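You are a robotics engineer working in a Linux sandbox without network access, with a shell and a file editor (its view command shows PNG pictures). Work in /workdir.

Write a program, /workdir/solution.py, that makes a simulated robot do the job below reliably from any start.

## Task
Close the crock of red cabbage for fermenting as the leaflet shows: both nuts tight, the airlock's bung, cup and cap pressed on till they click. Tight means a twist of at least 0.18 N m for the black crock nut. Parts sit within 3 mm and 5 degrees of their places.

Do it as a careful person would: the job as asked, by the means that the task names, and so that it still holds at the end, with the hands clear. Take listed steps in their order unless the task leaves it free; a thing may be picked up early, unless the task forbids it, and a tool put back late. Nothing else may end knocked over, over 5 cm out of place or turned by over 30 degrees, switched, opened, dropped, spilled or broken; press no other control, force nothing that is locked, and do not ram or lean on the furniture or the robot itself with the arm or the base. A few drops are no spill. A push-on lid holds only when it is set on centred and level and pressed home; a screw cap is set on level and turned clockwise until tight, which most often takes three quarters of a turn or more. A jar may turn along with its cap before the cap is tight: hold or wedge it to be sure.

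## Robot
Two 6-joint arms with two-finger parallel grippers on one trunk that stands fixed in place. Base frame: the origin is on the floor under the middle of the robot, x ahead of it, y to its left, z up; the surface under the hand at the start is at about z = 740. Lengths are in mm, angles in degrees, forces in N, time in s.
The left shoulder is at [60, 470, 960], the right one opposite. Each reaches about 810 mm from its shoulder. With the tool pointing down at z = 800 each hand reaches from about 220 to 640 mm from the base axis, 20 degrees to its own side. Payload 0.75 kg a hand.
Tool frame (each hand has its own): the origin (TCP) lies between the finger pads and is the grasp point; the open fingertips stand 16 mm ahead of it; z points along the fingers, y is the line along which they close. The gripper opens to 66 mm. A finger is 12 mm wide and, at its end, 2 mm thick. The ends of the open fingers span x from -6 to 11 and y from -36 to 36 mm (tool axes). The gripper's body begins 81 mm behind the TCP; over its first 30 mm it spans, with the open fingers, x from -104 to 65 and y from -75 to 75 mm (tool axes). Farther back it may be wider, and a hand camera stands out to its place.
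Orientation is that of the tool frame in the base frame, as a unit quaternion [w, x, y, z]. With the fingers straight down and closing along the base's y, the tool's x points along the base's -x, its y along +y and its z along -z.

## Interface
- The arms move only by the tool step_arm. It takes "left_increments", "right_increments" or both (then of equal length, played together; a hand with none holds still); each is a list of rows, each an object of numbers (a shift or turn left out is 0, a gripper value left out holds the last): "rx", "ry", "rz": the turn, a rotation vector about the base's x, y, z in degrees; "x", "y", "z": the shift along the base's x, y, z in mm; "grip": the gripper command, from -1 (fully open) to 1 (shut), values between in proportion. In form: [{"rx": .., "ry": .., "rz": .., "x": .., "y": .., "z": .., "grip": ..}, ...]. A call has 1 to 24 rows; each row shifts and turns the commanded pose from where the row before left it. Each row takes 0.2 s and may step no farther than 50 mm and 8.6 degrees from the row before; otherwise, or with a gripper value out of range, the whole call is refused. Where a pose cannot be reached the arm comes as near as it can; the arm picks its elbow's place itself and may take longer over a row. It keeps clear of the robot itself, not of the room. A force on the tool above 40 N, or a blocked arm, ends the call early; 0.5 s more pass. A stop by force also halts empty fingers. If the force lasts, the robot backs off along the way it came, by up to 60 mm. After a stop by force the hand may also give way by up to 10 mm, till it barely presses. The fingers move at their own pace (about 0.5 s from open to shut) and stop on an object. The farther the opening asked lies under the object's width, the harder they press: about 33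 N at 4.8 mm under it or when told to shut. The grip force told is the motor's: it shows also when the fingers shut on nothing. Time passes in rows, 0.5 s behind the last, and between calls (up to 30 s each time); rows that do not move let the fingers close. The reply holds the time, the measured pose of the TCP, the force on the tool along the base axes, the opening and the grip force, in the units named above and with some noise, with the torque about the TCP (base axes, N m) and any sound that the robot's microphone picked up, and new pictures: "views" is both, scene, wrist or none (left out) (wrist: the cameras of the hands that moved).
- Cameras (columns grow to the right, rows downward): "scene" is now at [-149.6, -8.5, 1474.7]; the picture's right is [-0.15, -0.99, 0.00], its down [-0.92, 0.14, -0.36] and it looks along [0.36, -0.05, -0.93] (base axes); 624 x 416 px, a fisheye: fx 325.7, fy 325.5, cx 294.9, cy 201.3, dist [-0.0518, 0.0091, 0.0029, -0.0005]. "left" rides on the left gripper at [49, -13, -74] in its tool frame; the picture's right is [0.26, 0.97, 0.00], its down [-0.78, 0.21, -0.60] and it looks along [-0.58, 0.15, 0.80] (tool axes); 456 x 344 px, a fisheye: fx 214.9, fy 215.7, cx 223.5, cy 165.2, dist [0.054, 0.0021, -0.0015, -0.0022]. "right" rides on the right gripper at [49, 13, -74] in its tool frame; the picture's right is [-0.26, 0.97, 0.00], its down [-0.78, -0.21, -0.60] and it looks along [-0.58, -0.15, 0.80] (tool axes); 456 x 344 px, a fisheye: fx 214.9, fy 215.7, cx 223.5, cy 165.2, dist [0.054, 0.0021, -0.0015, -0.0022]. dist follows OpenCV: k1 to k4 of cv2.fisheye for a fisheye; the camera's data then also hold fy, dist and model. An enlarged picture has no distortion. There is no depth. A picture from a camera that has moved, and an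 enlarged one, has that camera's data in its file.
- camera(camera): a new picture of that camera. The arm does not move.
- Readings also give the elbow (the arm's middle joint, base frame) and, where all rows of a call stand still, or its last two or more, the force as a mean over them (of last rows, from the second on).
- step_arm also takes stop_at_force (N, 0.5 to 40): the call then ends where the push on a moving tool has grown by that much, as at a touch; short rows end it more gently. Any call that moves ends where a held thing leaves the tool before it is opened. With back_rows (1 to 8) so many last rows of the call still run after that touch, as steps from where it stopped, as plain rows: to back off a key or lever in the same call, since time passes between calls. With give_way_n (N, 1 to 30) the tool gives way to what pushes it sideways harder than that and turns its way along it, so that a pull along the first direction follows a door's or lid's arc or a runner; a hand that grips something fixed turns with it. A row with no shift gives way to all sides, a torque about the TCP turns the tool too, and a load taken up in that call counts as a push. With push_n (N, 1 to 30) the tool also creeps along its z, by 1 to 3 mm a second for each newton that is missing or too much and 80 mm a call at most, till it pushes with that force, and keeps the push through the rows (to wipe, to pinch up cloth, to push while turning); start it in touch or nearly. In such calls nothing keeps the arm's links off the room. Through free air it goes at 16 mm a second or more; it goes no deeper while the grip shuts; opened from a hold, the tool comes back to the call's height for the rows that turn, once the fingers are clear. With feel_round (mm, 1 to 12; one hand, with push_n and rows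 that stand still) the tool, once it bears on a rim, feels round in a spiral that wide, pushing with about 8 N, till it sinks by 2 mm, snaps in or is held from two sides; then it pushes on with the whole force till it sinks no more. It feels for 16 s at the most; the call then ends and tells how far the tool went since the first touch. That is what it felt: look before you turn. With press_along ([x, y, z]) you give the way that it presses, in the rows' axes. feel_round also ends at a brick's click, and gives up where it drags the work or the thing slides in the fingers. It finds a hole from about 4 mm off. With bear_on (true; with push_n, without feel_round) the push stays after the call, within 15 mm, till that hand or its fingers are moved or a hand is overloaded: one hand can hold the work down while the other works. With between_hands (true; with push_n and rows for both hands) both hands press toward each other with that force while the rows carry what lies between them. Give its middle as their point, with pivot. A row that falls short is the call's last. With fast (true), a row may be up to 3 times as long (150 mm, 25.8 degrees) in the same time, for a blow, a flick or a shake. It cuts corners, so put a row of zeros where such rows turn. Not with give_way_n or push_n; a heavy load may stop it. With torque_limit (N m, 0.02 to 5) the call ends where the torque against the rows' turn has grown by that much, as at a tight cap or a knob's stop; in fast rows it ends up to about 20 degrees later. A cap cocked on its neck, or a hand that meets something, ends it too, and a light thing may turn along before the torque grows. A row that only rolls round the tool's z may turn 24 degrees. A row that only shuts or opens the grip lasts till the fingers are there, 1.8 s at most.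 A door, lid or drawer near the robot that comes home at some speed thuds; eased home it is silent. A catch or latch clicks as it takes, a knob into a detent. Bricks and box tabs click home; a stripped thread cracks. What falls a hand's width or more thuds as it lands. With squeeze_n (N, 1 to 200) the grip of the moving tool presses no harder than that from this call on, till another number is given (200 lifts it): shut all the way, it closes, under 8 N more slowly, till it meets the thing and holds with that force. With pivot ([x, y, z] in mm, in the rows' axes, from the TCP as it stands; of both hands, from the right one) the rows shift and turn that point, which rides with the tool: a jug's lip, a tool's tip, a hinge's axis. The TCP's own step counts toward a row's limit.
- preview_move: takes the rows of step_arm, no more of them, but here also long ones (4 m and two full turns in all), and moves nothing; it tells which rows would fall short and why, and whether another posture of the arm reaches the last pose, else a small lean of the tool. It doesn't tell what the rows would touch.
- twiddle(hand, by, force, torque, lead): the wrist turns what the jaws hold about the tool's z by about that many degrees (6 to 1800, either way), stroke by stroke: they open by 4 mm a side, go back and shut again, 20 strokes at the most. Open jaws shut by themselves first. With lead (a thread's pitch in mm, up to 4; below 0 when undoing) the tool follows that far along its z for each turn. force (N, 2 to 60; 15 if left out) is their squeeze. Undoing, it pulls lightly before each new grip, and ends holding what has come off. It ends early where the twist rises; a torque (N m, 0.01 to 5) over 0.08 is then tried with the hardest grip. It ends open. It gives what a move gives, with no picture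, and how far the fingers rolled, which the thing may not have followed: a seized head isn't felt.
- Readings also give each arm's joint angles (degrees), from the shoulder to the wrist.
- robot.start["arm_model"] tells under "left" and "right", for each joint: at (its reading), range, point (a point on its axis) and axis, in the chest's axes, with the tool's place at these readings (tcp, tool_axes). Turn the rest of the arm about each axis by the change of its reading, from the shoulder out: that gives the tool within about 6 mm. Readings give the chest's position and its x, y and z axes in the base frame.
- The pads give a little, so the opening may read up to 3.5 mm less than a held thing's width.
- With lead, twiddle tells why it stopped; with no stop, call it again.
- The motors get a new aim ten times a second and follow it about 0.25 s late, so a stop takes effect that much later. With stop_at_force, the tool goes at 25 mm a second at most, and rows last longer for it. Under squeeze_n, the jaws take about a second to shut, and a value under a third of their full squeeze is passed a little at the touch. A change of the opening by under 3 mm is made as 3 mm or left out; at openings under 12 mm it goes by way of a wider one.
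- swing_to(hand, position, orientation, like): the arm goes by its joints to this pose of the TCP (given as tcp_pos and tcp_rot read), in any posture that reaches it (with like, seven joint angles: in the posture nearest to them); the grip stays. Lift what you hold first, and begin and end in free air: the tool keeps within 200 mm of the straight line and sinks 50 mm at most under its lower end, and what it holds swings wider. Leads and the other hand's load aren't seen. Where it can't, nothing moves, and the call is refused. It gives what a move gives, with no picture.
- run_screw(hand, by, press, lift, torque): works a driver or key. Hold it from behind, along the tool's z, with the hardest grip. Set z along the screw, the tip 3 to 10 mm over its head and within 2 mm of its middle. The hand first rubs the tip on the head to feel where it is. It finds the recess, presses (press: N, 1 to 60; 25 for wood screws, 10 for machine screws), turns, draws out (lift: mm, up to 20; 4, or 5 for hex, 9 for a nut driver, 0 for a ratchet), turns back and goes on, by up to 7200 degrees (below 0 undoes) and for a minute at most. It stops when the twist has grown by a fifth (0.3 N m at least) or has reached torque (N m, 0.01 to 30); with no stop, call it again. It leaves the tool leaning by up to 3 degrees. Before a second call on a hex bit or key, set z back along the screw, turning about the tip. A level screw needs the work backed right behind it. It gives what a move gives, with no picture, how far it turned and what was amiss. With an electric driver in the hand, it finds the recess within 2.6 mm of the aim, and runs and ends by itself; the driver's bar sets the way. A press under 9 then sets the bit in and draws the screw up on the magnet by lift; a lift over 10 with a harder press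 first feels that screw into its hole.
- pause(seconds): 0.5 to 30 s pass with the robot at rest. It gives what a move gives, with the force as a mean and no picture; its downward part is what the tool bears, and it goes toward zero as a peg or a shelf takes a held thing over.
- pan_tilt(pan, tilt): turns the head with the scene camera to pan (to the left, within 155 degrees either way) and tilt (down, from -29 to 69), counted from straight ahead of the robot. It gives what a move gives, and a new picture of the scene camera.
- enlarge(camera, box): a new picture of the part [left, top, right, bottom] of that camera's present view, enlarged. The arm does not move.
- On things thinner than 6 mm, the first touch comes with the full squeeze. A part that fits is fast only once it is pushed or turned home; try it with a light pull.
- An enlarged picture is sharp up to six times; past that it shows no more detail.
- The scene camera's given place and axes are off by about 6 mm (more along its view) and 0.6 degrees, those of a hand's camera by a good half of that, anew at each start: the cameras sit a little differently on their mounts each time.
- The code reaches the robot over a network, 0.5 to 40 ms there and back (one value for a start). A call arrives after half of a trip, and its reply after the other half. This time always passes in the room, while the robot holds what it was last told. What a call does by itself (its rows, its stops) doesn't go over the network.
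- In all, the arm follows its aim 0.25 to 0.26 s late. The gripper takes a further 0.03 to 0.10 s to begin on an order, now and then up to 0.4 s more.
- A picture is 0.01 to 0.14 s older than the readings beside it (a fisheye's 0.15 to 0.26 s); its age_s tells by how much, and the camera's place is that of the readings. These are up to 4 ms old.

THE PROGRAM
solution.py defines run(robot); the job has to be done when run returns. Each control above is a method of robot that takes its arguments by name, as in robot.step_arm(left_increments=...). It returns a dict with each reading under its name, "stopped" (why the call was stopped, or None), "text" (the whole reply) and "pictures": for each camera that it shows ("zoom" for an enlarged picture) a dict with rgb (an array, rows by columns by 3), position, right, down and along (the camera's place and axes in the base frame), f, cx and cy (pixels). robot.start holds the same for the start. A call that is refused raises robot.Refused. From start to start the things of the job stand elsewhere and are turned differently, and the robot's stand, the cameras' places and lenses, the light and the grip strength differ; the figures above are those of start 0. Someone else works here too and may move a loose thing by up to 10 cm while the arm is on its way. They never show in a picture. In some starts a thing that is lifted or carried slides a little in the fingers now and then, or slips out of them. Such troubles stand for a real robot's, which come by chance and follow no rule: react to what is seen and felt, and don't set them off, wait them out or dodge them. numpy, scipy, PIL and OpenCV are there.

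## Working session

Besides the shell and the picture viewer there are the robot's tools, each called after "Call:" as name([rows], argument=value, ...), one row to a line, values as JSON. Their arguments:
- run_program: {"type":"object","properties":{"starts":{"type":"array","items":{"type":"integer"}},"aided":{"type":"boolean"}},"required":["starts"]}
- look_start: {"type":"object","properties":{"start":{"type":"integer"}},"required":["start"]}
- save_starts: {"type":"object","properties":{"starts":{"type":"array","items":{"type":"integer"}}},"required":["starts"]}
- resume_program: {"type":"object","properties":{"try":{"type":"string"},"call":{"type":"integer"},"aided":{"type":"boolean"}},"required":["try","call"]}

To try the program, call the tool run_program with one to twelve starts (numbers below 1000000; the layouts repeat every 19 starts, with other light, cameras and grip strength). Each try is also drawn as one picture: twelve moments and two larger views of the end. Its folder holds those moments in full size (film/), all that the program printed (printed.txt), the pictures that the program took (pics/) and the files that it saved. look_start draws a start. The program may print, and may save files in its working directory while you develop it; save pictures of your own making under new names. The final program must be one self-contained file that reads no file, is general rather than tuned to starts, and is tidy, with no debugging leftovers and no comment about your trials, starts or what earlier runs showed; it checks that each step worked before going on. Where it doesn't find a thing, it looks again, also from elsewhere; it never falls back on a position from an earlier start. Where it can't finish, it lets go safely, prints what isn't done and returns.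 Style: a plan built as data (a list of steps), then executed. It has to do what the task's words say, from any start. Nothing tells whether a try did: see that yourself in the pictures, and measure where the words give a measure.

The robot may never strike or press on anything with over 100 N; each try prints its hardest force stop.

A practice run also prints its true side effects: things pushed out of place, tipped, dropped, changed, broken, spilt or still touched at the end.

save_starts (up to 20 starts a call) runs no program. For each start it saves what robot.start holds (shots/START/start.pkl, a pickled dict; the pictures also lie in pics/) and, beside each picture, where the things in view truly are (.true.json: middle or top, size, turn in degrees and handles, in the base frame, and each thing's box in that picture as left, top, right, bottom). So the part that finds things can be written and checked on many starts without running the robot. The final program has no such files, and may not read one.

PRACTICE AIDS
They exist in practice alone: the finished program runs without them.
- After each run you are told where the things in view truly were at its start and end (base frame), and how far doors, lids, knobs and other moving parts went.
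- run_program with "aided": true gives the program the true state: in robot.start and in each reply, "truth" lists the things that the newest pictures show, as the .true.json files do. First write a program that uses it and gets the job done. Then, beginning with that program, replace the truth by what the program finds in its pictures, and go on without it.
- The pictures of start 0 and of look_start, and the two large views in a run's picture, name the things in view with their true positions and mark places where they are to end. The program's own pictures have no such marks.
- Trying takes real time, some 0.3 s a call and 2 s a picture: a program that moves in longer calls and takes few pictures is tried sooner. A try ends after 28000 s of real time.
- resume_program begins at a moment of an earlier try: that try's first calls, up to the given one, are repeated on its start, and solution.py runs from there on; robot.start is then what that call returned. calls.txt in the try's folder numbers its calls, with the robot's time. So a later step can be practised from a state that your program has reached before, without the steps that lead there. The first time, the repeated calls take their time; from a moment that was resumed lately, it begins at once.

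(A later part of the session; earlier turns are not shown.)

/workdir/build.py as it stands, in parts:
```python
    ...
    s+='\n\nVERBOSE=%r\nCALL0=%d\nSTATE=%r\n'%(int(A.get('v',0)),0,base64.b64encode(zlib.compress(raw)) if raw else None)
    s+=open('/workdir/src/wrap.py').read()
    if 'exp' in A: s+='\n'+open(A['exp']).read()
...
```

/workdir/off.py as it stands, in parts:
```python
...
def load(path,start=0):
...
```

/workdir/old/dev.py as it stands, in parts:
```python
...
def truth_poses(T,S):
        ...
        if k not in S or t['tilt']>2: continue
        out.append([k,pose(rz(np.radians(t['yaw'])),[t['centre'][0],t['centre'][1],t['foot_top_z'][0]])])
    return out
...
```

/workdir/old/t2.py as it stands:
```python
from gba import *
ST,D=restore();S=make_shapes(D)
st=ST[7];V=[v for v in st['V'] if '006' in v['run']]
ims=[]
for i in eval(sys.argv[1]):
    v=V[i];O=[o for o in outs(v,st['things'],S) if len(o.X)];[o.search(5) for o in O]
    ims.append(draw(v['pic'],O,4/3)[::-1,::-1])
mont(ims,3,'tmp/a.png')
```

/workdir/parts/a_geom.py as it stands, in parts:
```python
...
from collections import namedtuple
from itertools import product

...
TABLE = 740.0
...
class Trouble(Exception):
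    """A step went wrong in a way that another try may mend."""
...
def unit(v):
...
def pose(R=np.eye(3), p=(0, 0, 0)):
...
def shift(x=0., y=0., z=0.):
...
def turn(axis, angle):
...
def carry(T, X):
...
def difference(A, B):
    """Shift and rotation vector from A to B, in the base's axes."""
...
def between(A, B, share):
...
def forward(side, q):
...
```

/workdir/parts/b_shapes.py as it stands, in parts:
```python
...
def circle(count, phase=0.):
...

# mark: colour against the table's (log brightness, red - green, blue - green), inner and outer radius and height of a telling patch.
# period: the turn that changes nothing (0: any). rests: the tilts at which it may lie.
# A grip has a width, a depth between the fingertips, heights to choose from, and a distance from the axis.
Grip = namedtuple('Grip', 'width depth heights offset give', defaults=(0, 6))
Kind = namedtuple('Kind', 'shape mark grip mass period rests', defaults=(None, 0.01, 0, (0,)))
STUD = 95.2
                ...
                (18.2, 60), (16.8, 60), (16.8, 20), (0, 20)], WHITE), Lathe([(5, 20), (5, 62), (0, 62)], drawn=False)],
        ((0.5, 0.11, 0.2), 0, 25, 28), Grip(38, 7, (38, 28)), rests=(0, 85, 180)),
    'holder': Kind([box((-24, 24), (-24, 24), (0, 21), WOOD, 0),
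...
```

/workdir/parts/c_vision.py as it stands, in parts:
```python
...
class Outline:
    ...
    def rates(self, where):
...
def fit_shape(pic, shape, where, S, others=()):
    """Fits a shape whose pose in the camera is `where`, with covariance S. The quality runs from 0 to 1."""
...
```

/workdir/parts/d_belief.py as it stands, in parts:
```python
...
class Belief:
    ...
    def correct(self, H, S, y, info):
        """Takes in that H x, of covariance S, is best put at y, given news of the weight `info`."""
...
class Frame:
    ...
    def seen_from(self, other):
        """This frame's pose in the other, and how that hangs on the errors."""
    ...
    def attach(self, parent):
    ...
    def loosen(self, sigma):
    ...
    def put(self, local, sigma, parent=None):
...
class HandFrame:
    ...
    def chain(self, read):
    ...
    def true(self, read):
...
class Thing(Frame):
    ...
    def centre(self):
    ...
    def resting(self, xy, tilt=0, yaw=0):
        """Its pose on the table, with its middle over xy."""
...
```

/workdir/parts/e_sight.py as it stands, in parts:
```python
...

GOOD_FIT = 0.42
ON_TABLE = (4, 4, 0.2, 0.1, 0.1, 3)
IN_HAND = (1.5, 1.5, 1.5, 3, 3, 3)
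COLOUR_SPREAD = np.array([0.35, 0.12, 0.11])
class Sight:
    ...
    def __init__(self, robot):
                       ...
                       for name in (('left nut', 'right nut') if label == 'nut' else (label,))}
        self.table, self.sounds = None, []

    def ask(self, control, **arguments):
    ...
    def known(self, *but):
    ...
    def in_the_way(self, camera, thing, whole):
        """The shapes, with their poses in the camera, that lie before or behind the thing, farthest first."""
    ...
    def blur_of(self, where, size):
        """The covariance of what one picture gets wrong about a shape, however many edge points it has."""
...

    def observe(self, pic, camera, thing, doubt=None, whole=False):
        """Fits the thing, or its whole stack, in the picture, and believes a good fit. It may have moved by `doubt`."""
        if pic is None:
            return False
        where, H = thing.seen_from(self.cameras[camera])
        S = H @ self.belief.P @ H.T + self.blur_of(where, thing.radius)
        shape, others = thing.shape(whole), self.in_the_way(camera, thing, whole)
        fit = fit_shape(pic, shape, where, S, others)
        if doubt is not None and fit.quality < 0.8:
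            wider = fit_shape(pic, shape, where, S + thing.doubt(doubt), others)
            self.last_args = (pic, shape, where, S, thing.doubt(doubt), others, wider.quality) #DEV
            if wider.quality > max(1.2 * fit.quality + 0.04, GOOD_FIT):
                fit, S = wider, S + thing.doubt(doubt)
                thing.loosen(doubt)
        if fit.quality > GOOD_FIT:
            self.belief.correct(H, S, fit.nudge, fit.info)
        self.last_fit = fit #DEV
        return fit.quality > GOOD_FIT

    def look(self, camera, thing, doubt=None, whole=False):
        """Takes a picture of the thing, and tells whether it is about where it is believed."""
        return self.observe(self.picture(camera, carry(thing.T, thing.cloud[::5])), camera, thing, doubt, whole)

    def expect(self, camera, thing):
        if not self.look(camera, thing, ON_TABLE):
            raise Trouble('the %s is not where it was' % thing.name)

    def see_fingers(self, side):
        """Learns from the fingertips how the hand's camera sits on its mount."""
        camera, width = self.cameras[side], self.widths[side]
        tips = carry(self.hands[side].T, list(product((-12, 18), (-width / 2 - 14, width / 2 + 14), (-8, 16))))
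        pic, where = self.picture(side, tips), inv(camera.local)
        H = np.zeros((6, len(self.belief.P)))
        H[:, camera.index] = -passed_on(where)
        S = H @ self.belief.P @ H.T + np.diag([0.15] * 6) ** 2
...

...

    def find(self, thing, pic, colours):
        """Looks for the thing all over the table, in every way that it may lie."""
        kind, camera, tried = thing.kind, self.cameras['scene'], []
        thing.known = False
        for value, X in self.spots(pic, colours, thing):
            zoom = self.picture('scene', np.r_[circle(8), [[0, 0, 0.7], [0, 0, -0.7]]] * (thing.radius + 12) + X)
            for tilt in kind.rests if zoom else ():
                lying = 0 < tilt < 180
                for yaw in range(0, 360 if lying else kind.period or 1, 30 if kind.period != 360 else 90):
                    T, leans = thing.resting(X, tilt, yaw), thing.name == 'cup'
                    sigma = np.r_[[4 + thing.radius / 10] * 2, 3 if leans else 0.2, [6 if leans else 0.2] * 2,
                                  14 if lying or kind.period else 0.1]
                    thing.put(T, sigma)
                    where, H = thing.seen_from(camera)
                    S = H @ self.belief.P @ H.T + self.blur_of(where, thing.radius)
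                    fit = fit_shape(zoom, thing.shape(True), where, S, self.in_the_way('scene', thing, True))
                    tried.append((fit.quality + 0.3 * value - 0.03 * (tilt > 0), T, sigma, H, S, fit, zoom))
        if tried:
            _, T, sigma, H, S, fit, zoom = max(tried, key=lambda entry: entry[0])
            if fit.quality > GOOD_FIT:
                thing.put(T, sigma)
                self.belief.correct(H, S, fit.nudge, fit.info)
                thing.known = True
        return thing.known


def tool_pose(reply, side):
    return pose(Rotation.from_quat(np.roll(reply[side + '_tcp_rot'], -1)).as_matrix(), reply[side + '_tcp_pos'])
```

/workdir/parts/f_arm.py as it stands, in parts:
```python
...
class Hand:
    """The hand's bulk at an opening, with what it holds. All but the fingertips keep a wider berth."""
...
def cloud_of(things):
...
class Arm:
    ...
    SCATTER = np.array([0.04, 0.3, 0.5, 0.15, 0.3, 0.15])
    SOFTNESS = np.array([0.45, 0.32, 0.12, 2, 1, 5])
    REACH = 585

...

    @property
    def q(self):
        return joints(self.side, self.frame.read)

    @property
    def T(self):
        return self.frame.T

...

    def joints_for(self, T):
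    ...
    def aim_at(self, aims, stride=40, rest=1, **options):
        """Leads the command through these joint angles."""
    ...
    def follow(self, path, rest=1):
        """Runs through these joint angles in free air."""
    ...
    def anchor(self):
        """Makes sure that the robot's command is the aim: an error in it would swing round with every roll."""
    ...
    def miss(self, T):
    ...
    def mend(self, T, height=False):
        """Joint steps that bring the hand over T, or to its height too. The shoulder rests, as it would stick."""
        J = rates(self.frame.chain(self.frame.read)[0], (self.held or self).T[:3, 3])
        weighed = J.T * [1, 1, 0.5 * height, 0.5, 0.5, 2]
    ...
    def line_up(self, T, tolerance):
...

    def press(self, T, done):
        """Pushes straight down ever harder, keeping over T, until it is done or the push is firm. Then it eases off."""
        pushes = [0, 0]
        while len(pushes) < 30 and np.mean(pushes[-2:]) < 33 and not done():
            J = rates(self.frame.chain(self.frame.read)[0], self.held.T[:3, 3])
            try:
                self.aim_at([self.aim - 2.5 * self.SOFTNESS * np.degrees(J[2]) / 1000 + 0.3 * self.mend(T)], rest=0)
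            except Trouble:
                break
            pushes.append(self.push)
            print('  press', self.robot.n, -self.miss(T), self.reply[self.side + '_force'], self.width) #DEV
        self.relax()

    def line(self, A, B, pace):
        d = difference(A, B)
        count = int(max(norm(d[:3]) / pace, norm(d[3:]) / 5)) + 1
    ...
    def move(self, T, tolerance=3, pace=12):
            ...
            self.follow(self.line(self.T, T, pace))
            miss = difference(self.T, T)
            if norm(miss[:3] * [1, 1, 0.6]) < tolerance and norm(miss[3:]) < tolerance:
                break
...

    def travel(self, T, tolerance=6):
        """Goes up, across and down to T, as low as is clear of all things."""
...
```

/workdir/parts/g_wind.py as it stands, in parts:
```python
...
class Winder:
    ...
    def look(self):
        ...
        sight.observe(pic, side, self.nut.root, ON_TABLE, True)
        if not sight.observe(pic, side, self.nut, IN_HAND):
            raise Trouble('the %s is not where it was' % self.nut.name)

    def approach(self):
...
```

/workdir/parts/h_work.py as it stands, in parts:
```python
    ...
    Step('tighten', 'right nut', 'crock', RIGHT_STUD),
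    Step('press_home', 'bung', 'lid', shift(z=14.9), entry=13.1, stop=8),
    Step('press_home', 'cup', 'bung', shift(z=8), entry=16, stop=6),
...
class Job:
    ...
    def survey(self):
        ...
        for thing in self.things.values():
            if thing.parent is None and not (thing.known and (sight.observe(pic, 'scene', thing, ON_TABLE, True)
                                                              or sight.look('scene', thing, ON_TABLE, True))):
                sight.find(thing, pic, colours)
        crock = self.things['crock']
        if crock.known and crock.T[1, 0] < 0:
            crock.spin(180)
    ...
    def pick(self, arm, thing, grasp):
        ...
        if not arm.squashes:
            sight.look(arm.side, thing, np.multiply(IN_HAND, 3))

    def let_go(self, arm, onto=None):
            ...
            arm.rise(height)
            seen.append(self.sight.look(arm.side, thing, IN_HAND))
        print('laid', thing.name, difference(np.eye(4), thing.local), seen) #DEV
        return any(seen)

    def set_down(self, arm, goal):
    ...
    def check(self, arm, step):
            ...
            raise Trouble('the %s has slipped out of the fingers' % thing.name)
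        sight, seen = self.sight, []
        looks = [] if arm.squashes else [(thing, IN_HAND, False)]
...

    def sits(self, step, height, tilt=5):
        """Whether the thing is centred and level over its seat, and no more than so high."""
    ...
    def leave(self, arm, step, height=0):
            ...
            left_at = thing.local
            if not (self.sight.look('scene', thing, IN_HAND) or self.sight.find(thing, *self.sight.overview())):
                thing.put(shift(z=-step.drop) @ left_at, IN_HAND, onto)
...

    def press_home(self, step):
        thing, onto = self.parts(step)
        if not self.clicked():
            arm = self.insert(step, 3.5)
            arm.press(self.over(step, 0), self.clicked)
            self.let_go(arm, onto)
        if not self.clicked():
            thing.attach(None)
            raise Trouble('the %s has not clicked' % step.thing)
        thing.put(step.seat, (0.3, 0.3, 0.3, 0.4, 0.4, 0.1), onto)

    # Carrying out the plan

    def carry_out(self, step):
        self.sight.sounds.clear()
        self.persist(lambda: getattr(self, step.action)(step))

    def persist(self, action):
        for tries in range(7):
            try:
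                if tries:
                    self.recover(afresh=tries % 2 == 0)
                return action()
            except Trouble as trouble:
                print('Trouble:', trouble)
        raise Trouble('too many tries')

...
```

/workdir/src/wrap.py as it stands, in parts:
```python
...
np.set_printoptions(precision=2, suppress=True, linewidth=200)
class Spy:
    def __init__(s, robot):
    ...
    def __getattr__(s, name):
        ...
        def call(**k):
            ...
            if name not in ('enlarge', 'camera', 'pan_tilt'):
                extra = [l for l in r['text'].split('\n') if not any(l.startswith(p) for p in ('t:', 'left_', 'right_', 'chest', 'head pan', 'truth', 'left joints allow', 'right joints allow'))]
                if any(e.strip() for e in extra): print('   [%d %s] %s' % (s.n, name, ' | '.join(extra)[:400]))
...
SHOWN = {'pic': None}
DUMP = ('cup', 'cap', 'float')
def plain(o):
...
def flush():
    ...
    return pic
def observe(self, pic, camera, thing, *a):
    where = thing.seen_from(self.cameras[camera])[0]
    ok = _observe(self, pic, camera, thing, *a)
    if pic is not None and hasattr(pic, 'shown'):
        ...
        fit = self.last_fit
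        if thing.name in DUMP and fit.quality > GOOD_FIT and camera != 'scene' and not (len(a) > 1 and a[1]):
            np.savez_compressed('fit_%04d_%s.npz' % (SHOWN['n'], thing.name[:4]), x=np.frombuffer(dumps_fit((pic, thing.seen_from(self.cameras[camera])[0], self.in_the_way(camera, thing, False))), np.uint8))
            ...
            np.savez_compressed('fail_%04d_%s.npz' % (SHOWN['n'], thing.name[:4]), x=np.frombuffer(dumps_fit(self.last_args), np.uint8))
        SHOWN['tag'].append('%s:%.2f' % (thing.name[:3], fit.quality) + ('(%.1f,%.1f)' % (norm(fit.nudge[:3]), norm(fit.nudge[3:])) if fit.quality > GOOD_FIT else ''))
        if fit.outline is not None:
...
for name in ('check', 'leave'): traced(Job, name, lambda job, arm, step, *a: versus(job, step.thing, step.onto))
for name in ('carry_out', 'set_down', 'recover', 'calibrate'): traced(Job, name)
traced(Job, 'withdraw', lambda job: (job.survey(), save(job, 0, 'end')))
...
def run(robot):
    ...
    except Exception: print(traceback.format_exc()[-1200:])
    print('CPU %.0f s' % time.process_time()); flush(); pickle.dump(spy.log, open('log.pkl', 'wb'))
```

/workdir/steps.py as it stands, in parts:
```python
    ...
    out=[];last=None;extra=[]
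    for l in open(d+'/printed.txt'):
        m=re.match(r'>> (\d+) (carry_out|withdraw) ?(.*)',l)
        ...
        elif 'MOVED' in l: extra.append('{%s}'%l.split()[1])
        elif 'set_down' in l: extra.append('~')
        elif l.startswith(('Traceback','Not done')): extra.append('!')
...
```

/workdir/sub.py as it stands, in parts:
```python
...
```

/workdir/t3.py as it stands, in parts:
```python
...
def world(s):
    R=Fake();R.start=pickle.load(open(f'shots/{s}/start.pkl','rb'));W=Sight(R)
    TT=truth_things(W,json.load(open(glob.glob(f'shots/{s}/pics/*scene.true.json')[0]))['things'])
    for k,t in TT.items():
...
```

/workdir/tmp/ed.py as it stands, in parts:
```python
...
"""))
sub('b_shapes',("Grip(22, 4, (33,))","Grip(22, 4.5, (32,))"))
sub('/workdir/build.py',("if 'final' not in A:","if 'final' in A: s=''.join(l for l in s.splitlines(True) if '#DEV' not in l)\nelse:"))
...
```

```bash
cd /workdir; cat > tmp/p.py <<'E'
from dev import *
ims=[]
for s in range(19):
    TT={t['name'].split()[-1]:t for t in json.load(open(glob.glob(f'shots/{s}/pics/*scene.true.json')[0]))['things']}
    c,h=TT['cup'],TT['holder']
    ax=(turn('z',c['yaw'])@turn('y',c['tilt']))[:3,2]
    d=np.subtract(h['centre'],c['centre'])
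    near=min((norm(np.subtract(t['centre'],c['centre'])[:2]),k) for k,t in TT.items() if k not in('cup','holder'))
    print(s,'cup',c['centre'],'yaw',c['yaw'],'tilt',c['tilt'],c['foot_top_z'],'holder d',d[:2],'yaw',h['yaw'],'along %.0f side %.0f'%(d[:2]@unit(ax[:2]),np.cross(np.r_[unit(ax[:2]),0],d)[2]),'near %s %.0f'%near[::-1],'| lid',TT['lid']['centre'][:2],TT['lid']['yaw'],'crock',TT['crock']['centre'][:2],TT['crock']['yaw'])
E
./py tmp/p.py
```

```text
0 cup [317.0, -104.0, 760.0] yaw -44.0 tilt 85 [733.0, 787.0] holder d [ 43. -21.] yaw -90.0 along 46 side 15 near nut 77 | lid [566.0, -229.0] 4.0 crock [521.0, 12.0] -88.0
1 cup [336.0, -210.0, 760.0] yaw -102.0 tilt 85 [733.0, 787.0] holder d [-5. 77.] yaw -93.0 along -74 side -21 near cap 49 | lid [543.0, -192.0] -5.0 crock [528.0, 43.0] -96.0
2 cup [431.0, -35.0, 760.0] yaw 4.0 tilt 85 [731.0, 788.0] holder d [-21.  60.] yaw -90.0 along -17 side 61 near float 72 | lid [613.0, -81.0] 2.0 crock [581.0, 195.0] -94.0
3 cup [282.0, -151.0, 760.0] yaw 141.0 tilt 85 [731.0, 788.0] holder d [15. 93.] yaw -82.0 along 47 side -82 near cap 69 | lid [513.0, -156.0] 2.0 crock [475.0, 70.0] -90.0
4 cup [415.0, -88.0, 776.0] yaw -80.0 tilt 0 [745.0, 807.0] holder d [0. 0.] yaw -80.0 along 0 side 0 near float 74 | lid [593.0, -152.0] -3.0 crock [564.0, 79.0] -92.0
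5 cup [329.0, -192.0, 764.0] yaw -120.0 tilt 96 [738.0, 790.0] holder d [42. 12.] yaw -74.0 along -31 side 30 near float 106 | lid [555.0, -276.0] -3.0 crock [532.0, -47.0] -88.0
6 cup [315.0, -145.0, 776.0] yaw -67.0 tilt 0 [745.0, 807.0] holder d [0. 0.] yaw -67.0 along 0 side 0 near float 76 | lid [497.0, -151.0] -7.0 crock [473.0, 79.0] -92.0
7 cup [383.0, -134.0, 776.0] yaw -90.0 tilt 0 [745.0, 807.0] holder d [0. 0.] yaw -90.0 along 0 side 0 near float 77 | lid [542.0, -216.0] 1.0 crock [525.0, 20.0] -90.0
8 cup [315.0, -18.0, 764.0] yaw -175.0 tilt 96 [738.0, 790.0] holder d [45. -3.] yaw -73.0 along -45 side 7 near float 61 | lid [550.0, -108.0] -1.0 crock [516.0, 117.0] -85.0
9 cup [298.0, 217.0, 760.0] yaw 120.0 tilt 85 [736.0, 785.0] holder d [  12. -192.] yaw -90.0 along -172 side 86 near bung 97 | lid [490.0, -68.0] -5.0 crock [469.0, 182.0] 82.0
10 cup [301.0, -119.0, 761.0] yaw -138.0 tilt 102 [729.0, 793.0] holder d [48.  2.] yaw -102.0 along -37 side 31 near cap 123 | lid [539.0, -171.0] -3.0 crock [525.0, 70.0] -90.0
11 cup [373.0, -147.0, 776.0] yaw -76.0 tilt 0 [745.0, 807.0] holder d [0. 0.] yaw -76.0 along 0 side 0 near float 67 | lid [542.0, -273.0] -5.0 crock [529.0, -25.0] -95.0
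12 cup [404.0, -162.0, 776.0] yaw -85.0 tilt 0 [745.0, 807.0] holder d [0. 0.] yaw -85.0 along 0 side 0 near bung 72 | lid [598.0, -247.0] -9.0 crock [575.0, -30.0] -90.0
13 cup [324.0, 11.0, 776.0] yaw -91.0 tilt 0 [745.0, 807.0] holder d [0. 0.] yaw -91.0 along 0 side 0 near float 96 | lid [502.0, -134.0] 0.0 crock [474.0, 141.0] -93.0
14 cup [284.0, -6.0, 775.0] yaw -152.0 tilt 4 [742.0, 809.0] holder d [32.  8.] yaw -98.0 along -32 side 8 near bung 84 | lid [500.0, -73.0] 4.0 crock [480.0, 145.0] -90.0
15 cup [343.0, -166.0, 760.0] yaw 45.0 tilt 85 [734.0, 787.0] holder d [17. 44.] yaw -89.0 along 43 side 19 near float 109 | lid [511.0, -208.0] -1.0 crock [508.0, 39.0] 103.0
16 cup [311.0, 98.0, 760.0] yaw -84.0 tilt 85 [731.0, 788.0] holder d [  -1. -173.] yaw -90.0 along 172 side -19 near nut 92 | lid [497.0, -149.0] 0.0 crock [483.0, 53.0] -91.0
17 cup [308.0, -94.0, 776.0] yaw -70.0 tilt 0 [745.0, 807.0] holder d [0. 0.] yaw -70.0 along 0 side 0 near bung 84 | lid [514.0, -171.0] 5.0 crock [477.0, 95.0] -89.0
18 cup [318.0, -56.0, 760.0] yaw -143.0 tilt 85 [731.0, 788.0] holder d [ 42. -69.] yaw -90.0 along 8 side 80 near nut 73 | lid [547.0, -226.0] 2.0 crock [522.0, 6.0] -89.0
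```

```bash
cd /workdir; cat > tmp/e.py <<'E'
from sub import *
sub('e_sight',("GOOD_FIT = 0.42\n","GOOD_FIT, SURE_FIT = 0.42, 0.5\n"),
("        self.table, self.sounds = None, []\n","        self.table, self.sounds, self.enough = None, [], GOOD_FIT\n"))
cut('e_sight',"    def observe(self","    def see_fingers",'''    def observe(self, pic, camera, thing, doubt=None, whole=False):
        """Fits the thing, or its whole stack, in the picture, and believes a good fit. Gives the fit's quality.

        The thing may have moved by `doubt` or by three times that, but only a clearly better fit proves it.
        """
        if pic is None:
            return 0.
        where, H = thing.seen_from(self.cameras[camera])
        S = H @ self.belief.P @ H.T + self.blur_of(where, thing.radius)
        shape, others = thing.shape(whole), self.in_the_way(camera, thing, whole)
        fit, moved = fit_shape(pic, shape, where, S, others), np.zeros(6)
        for times, needless in ((1, 0.8), (3, 0.55)):
            if doubt and fit.outline and fit.quality < needless:
                wider = fit_shape(pic, shape, where, S + times ** 2 * thing.doubt(doubt), others)
                if wider.quality > max(1.2 * fit.quality + 0.04, SURE_FIT):
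                    fit, moved = wider, np.multiply(doubt, times)
        self.last_fit, self.last_S = fit, S #DEV
        if fit.quality > GOOD_FIT:
            thing.loosen(moved)
            self.belief.correct(H, S + thing.doubt(moved), fit.nudge, fit.info)
        return fit.quality

    def look(self, camera, thing, doubt=None, whole=False):
        """Takes a picture of the thing and observes it there."""
        return self.observe(self.picture(camera, carry(thing.T, thing.cloud[::5])), camera, thing, doubt, whole)

    def insist(self, thing, quality):
        if quality < self.enough:
            raise Trouble('the %s is not where it was' % thing.name)

    def expect(self, camera, thing):
        self.insist(thing, self.look(camera, thing, PROPPED if thing.kind.props else ON_TABLE))

''')
sub('e_sight',("IN_HAND = (1.5","PROPPED = (3, 3, 2, 3, 3, 3)\nIN_HAND = (1.5"))
cut('e_sight',"    def find(self","def tool_pose",'''    def find(self, thing, pic, colours):
        """Looks for the thing all over the table, in every way that it may lie."""
        kind, camera, tried = thing.kind, self.cameras['scene'], []
        thing.known = False
        spots = self.spots(pic, colours, thing)
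        if thing.name == 'holder' and self.things['cup'].known:
            spots.append((0.1, np.r_[self.things['cup'].centre[:2], TABLE + 14]))
        for value, X in spots:
            zoom = self.picture('scene', np.r_[circle(8), [[0, 0, 0.7], [0, 0, -0.7]]] * (thing.radius + 12) + X)
            for tilt in kind.rests + kind.props if zoom else ():
                lying, propped = 0 < tilt < 180, tilt in kind.props
                for yaw in range(0, 360 if lying else kind.period or 1, 30 if kind.period != 360 else 90):
                    T = shift(z=3 * propped) @ thing.resting(X, tilt, yaw)
                    sigma = np.r_[[4 + thing.radius / 10] * 2, [2.5 if propped else 0.2] * 3,
                                  14 if lying or kind.period else 0.1]
                    thing.put(T, sigma)
                    where, H = thing.seen_from(camera)
                    S = H @ self.belief.P @ H.T + self.blur_of(where, thing.radius)
                    fit = fit_shape(zoom, thing.shape(True), where, S, self.in_the_way('scene', thing, True))
                    tried.append((fit.quality + 0.3 * value - 0.03 * (lying + lying * propped), T, sigma, H, S, fit))
        if tried:
            _, T, sigma, H, S, fit = max(tried, key=lambda entry: entry[0])
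            if fit.quality > GOOD_FIT:
                thing.put(T, sigma)
                self.belief.correct(H, S, fit.nudge, fit.info)
                thing.known = True
        return thing.known


''')
sub('b_shapes',("""# mark: colour against the table's (log brightness, red - green, blue - green), inner and outer radius and height of a telling patch.
# period: the turn that changes nothing (0: any). rests: the tilts at which it may lie.
""","""# mark: a telling patch: its colour against the table's, its inner and outer radius, and its height.
# period: the turn that changes nothing (0: any). rests, props: its tilts when lying free, and when held up by something.
"""),
("'shape mark grip mass period rests', defaults=(None, 0.01, 0, (0,)))","'shape mark grip mass period rests props', defaults=(None, 0.01, 0, (0,), ()))"),
("rests=(0, 85, 180))","rests=(85, 180), props=(0, 98))"))
sub('g_wind',("""        if not sight.observe(pic, side, self.nut, IN_HAND):
            raise Trouble('the %s is not where it was' % self.nut.name)
""","""        sight.insist(self.nut, sight.observe(pic, side, self.nut, IN_HAND))
"""))
sub('h_work',("""            if thing.parent is None and not (thing.known and (sight.observe(pic, 'scene', thing, ON_TABLE, True)
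                                                              or sight.look('scene', thing, ON_TABLE, True))):
                sight.find(thing, pic, colours)
""","""            if thing.parent is None and not (thing.known and (
                    sight.observe(pic, 'scene', thing, ON_TABLE, True) > GOOD_FIT
                    or sight.look('scene', thing, ON_TABLE, True) > GOOD_FIT)):
                sight.find(thing, pic, colours)
"""),
("sight.look(arm.side, thing, np.multiply(IN_HAND, 3))","sight.look(arm.side, thing, IN_HAND)"),
("        return any(seen)\n","        return max(seen) > GOOD_FIT\n"),
("if not (self.sight.look('scene', thing, IN_HAND) or self","if not (self.sight.look('scene', thing, IN_HAND) > GOOD_FIT or self"),
("shift(z=14.9)","shift(z=15.4)"),
("""            try:
                if tries:
""","""            self.sight.enough = max(0.2, GOOD_FIT - 0.07 * tries)
            try:
                if tries:
"""))
cut('h_work',"        sight, seen = self.sight, []","    def sits",'''        sight, seen = self.sight, 0
        pic = sight.picture('scene', cloud_of([thing, onto.root]))
        if not arm.squashes:
            unsure = sight.look(arm.side, thing, IN_HAND) < GOOD_FIT
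            sight.observe(pic, 'scene', thing, IN_HAND if unsure else None)
        for target, doubt, whole in [(onto.root, ON_TABLE, True)] + [(onto, IN_HAND, False)] * (onto is not onto.root):
            near = sight.look(arm.side, target, doubt, whole)
            seen = max(seen, near, sight.observe(pic, 'scene', target, doubt if near < GOOD_FIT else None, whole))
        print('offset', difference(onto.T @ self.seat, thing.T)) #DEV
        sight.insist(onto, seen)

''')
cut('f_arm',"    def press(self","    def line(self",'''    def press(self, T, done):
        """Pushes straight down ever harder, keeping over T, until a little after it is done or the push is firm."""
        pushes, more = [0, 0], 3
        while more and len(pushes) < 36 and np.mean(pushes[-2:]) < 32:
            more -= done()
            J = rates(self.frame.chain(self.frame.read)[0], self.foot[:3, 3])
            try:
                self.aim_at([self.aim - 2 * self.SOFTNESS * np.degrees(J[2]) / 1000 + 0.7 * self.mend(T)], rest=0)
            except Trouble:
                break
            pushes.append(self.push)
            print('  press', self.robot.n, -self.miss(T), self.reply[self.side + '_force'], self.width) #DEV
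        self.relax()

''')
sub('f_arm',("SOFTNESS = np.array([0.45, 0.32, 0.12, 2, 1, 5])","SOFTNESS = np.array([0.45, 0.34, 0.16, 1.6, 0.9, 4])"),
("(self.held or self).T[:3, 3])","self.foot[:3, 3])"),
("""    @property
    def width(self):""","""    @property
    def foot(self):
        return (self.held or self).T

    @property
    def width(self):"""))
cut('f_arm',"    def travel(self","        miss = difference(self.T, T)\n        if norm(miss[:3]) > tolerance",'''    def ascent(self, T, height, room):
        """The corners of a way up from T to the height. It first steps out from under what would be in the way."""
        def corners(aside):
            out = self.within_reach(shift(*aside) @ T)
            return [T, out, self.within_reach(shift(z=max(0, height - T[2, 3])) @ out)]

        def least_room(way):
            return min(room(between(A, B, share)) for A, B in zip(way, way[1:])
                       for share in np.linspace(1, 0, int(norm(difference(A, B)[:3]) / 15) + 1, endpoint=False))
        need, best = min(12, room(T)) - 2, None
        for aside in [(0, 0)] + [far * way[:2] for far in (25, 50, 90) for way in np.roll(circle(8), 4, 0)]:
            gap = least_room(corners(aside))
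            best = max(best or (gap, 0, 0), (gap, *aside))
            if gap > need:
                break
        return corners(best[1:])

    def travel(self, T, tolerance=6):
        """Goes up, across and down to T, as low as is clear of all things."""
        self.anchor()
        room = partial(Hand(self.width, self.held).room, cloud=cloud_of(self.sight.known(self.held)))
        need = np.clip(min(room(self.T), room(T)) + 4, 12, 25)
        for height in range(760, 1200, 30):
            up, down = self.ascent(self.T, height, room), self.ascent(T, height, room)[::-1]
            qa, qb = self.joints_for(up[-1]), self.joints_for(down[0])
            count = int(max(np.abs(qb - qa).max() / 4, norm(difference(up[-1], down[0])[:3]) / 22)) + 1
            across = qa + (qb - qa) * (0.5 - 0.5 * np.cos(np.linspace(0, np.pi, count + 1)[1:, None]))
            if all(room(self.frame.true(forward(self.side, q))) > need for q in across):
                break
        rising, falling = [[q for A, B in zip(way, way[1:]) for q in self.line(A, B, 15)] for way in (up, down)]
        self.follow(rising + list(across) + falling, rest=2)
''')
sub('a_geom',("from itertools","from functools import partial\nfrom itertools"))
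cut('h_work',"    def press_home","    # Carrying out",'''    def press_home(self, step):
        thing, onto = self.parts(step)
        if not self.clicked():
            arm = self.insert(step, 3.5)
            arm.press(self.over(step, 0), self.clicked)
            if self.let_go(arm, onto) and self.clicked() and thing.name != 'cup' and not self.sits(step, 0, 2.5):
                self.tamp(arm, thing)
        if not self.clicked():
            thing.attach(None)
            raise Trouble('the %s has not clicked' % step.thing)
        thing.put(step.seat, (0.3, 0.3, 0.3, 0.8, 0.8, 0.1), onto)

    def tamp(self, arm, thing):
        """Levels a thing that has clicked home askew, with the fingertips on its high side."""
        high = -unit((thing.T[:3, 2] - thing.parent.T[:3, 2])[:2])
        top = carry(thing.T, 2 * thing.middle) + np.r_[11 * high, 0]
        T = pose(arm.T[:3, :3], top) @ shift(-3, 0, -16)
        arm.open(0)
        arm.move(shift(z=25) @ T)
        arm.sink(shift(z=10) @ T)
        arm.line_up(T, 1)
        arm.lower(shift(z=-8) @ T)
        arm.press(T, lambda: True)
        arm.rise(40)

''')
s=open('src/wrap.py').read()
i=s.index("        if thing.name in DUMP");j=s.index("        SHOWN['tag'].append")
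s=s[:i]+"""        FITS.append(dict(n=SHOWN['n'], cam=camera, name=thing.name, a=a, q=fit.quality, S=self.last_S, f=pic.f, c=pic.c, snap=snap))
        if not SHOWN['tag']: cv2.imwrite('p%04d.jpg' % SHOWN['n'], pic.rgb[..., ::-1].astype(np.uint8), [1, 95, cv2.IMWRITE_JPEG_SAMPLING_FACTOR, cv2.IMWRITE_JPEG_SAMPLING_FACTOR_444])
"""+s[j:]
s=s.replace("    ok = _observe(","    snap = dict(things={t.name: (t.T, getattr(t.parent, 'name', None)) for t in self.known(*[]) + [thing]}, hands={k: (h.read, h.errors, h.load) for k, h in self.hands.items()}, cam=self.cameras[camera].T, widths=dict(self.widths))\n    ok = _observe(")
s=s.replace("DUMP = ('cup', 'cap', 'float')","FITS = []")
s=s.replace("    print('CPU %.0f s' % time.process_time()); flush();","    flush(); pickle.dump(FITS, open('fits.pkl', 'wb')); print('CPU %.0f s' % time.process_time()); LOG.close(); _print(''.join(SHORT)[-500:]);")
s=s.replace("class Spy:","""import builtins, io
_print, LOG, SHORT = builtins.print, open('dev.txt', 'w'), []
def print(*a, **k):
    b = io.StringIO(); _print(*a, file=b, **k); t = b.getvalue()
    if 'experiment' in globals() or __name__ == '__main__': _print(t, end='')
    elif t.startswith(('Not done', 'Giving', 'Traceback', 'CPU')): SHORT.append(t)
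    if not LOG.closed: LOG.write(t); LOG.flush()
class Spy:""")
s=s.replace("'right joints allow'))]","'right joints allow')) and 'stops so far' not in l]")
s=s.replace("'recover', 'calibrate')","'recover', 'calibrate', 'tamp')")
open('src/wrap.py','w').write(s)
sub('/workdir/steps.py',("open(d+'/printed.txt')","open(d+'/dev.txt')"),("        elif 'set_down'","        elif ' tamp' in l: extra.append('(tamp)')\n        elif 'set_down'"))
E
./py tmp/e.py; python3 build.py v=1; cat t2.py
```

```text
1877 lines
from dev import *
class Fake:
    def __init__(s,L): s.start=L[0];s.L=L;s.n=0
    def enlarge(s,camera,box):
        s.n+=1
        if box[2]-box[0]>300: return s.L[3]
        lens=s.L[2]['pictures']['scene'];B=np.array(box,float).reshape(2,2);uv=np.array(list(product(*B.T)))
        d=(uv-[lens['cx'],lens['cy']])/lens['f'];r=norm(d,axis=1,keepdims=True);th=r*(1+.0518*r*r);xy=d/r*np.tan(th)
        mid=(xy.min(0)+xy.max(0))/2;half=np.ptp(xy,axis=0).max()/2;f=312/half;c=312-mid*f
        g=(np.stack(np.meshgrid(np.arange(624),np.arange(624)),-1)+.5-c)/f;out=None
        for k in(3,4,5):
            p=Picture(s.L[k]['pictures']['zoom']);u=g*p.f+p.c;im=p.sample(u)
            out=im if out is None else np.where(p.shows(u)[...,None],im,out)
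        return {'pictures':{'zoom':{**s.L[3]['pictures']['zoom'],'rgb':out,'f':f,'cx':c[0],'cy':c[1]}}}
ims=[]
for f in sorted(glob.glob('runs/010_*/log.pkl')):
    L=pickle.load(open(f,'rb'));R=Fake(L);W=Sight(R);W.cameras['scene'].local=camera_pose(L[2]['pictures']['scene'])
    for h in SIDES: W.hands[h].take_reading(tool_pose(L[1],h))
    TT=truth_things(W,L[2]['truth']);t0=time.time();pic,col=W.overview();out=[]
    for k,th in W.things.items():
        sp=W.spots(pic,col,th);ok=W.find(th,pic,col)
        out.append(f"{k[:3]}:{len(sp)},{sp[0][0] if sp else 0:.1f},"+('NO' if not ok else f"{min(norm(th.centre-t['centre']) for n,t in TT.items() if n[-3:]==k[-3:]):.0f}" if k in TT else '?')+(f"/{th.tilt:.0f}" if th.tilt>2 else ''))
    print(f[-11:-8],R.n,round(time.time()-t0),' '.join(out),TT['cup']['tilt'])
    F=[(Fit(0,0,0,Outline(pic,th.kind.shape,inv(W.cameras['scene'].T)@th.T,W.in_the_way('scene',th,th.T))),inv(W.cameras['scene'].T)@th.T) for th in W.known()]
    for f,_ in F: f.outline.search(4)
    ims.append(draw(pic,F,1.5)[250:720,50:850])
mont(ims[2:8],2,'tmp/a.png');print(W.table)
```

```bash
cd /workdir; sed -i 's/im=p.sample(u)/im=sample(p.rgb,u)/; /F=\[(Fit/d; /for f,_ in F/d; /ims.append/d; /^mont/d' t2.py; time ./py t2.py
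```

```text
t21 21 17 lea:1,0.4,? cro:1,0.9,7 lid:1,0.7,10 pre:1,0.9,5 gas:1,0.5,5 wei:1,0.7,7 cap:1,0.6,9 bun:1,0.7,9 lef:2,0.7,8 rig:1,0.7,9 flo:3,0.7,9 cup:2,0.8,10/85 hol:3,0.7,? 85
t22 21 15 lea:1,0.5,? cro:1,0.9,3 lid:1,0.7,6 pre:1,0.9,1 gas:1,0.6,2 wei:2,0.7,3 cap:1,0.6,6 bun:1,0.7,5 lef:2,0.6,1/180 rig:1,0.6,4 flo:3,0.7,4 cup:1,0.8,7/85 hol:3,0.7,? 85
t23 22 17 lea:1,0.3,? cro:1,0.8,8 lid:1,0.7,10 pre:1,0.8,5 gas:1,0.6,4 wei:3,0.7,5 cap:1,0.6,9 bun:1,0.7,10 lef:2,0.7,7 rig:1,0.6,4/180 flo:3,0.6,8 cup:1,0.7,5/3 hol:3,0.7,? 0
t24 20 16 lea:1,0.3,? cro:1,0.7,8 lid:1,0.6,7 pre:1,0.8,10 gas:1,0.5,10 wei:1,0.7,9 cap:1,0.5,7 bun:1,0.6,10 lef:2,0.6,10 rig:1,0.6,8 flo:3,0.5,6 cup:1,0.8,10/96 hol:3,0.7,? 96
t27 22 18 lea:1,0.4,? cro:1,0.9,10 lid:1,0.7,12 pre:1,0.9,6 gas:1,0.6,5 wei:2,0.7,6 cap:1,0.6,11 bun:1,0.7,10 lef:2,0.7,8 rig:1,0.7,8 flo:3,0.7,8 cup:2,0.8,12/95 hol:3,0.7,NO 96
t28 20 16 lea:1,0.4,? cro:1,0.9,2 lid:1,0.7,4 pre:1,0.9,2 gas:1,0.6,3 wei:1,0.7,1 cap:1,0.6,2 bun:1,0.7,2 lef:2,0.7,1/180 rig:1,0.6,3 flo:3,0.6,2 cup:1,0.8,3/85 hol:3,0.7,? 85
t29 21 14 lea:1,0.4,? cro:1,0.9,9 lid:1,0.8,11 pre:1,0.9,7 gas:1,0.6,8 wei:2,0.7,8 cap:1,0.6,9 bun:1,0.7,9 lef:2,0.7,9 rig:1,0.7,8 flo:3,0.7,8 cup:1,0.8,11/101 hol:3,0.7,NO 102
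t32 22 18 lea:1,0.4,? cro:1,0.9,4 lid:1,0.7,3 pre:1,0.9,9 gas:1,0.7,7 wei:2,0.7,6 cap:1,0.6,2 bun:1,0.7,3 lef:2,0.7,4 rig:1,0.7,6 flo:3,0.7,3 cup:2,0.8,9/3 hol:3,0.7,? 0
t33 22 16 lea:1,0.4,? cro:1,0.9,20 lid:1,0.7,19 pre:1,0.9,22 gas:1,0.6,23 wei:3,0.7,19 cap:1,0.6,17 bun:1,0.6,18 lef:2,0.6,18/180 rig:1,0.6,19 flo:3,0.7,15 cup:1,0.8,16/4 hol:3,0.7,? 4
t34 21 17 lea:1,0.4,? cro:1,0.8,9 lid:1,0.7,8 pre:1,0.9,9 gas:1,0.6,8 wei:2,0.7,8 cap:1,0.6,9 bun:1,0.6,8 lef:2,0.6,11/180 rig:1,0.6,10/180 flo:3,0.6,9 cup:1,0.7,8/85 hol:3,0.7,? 85
real	2m45.158s
user	2m39.305s
sys	0m8.438s
```

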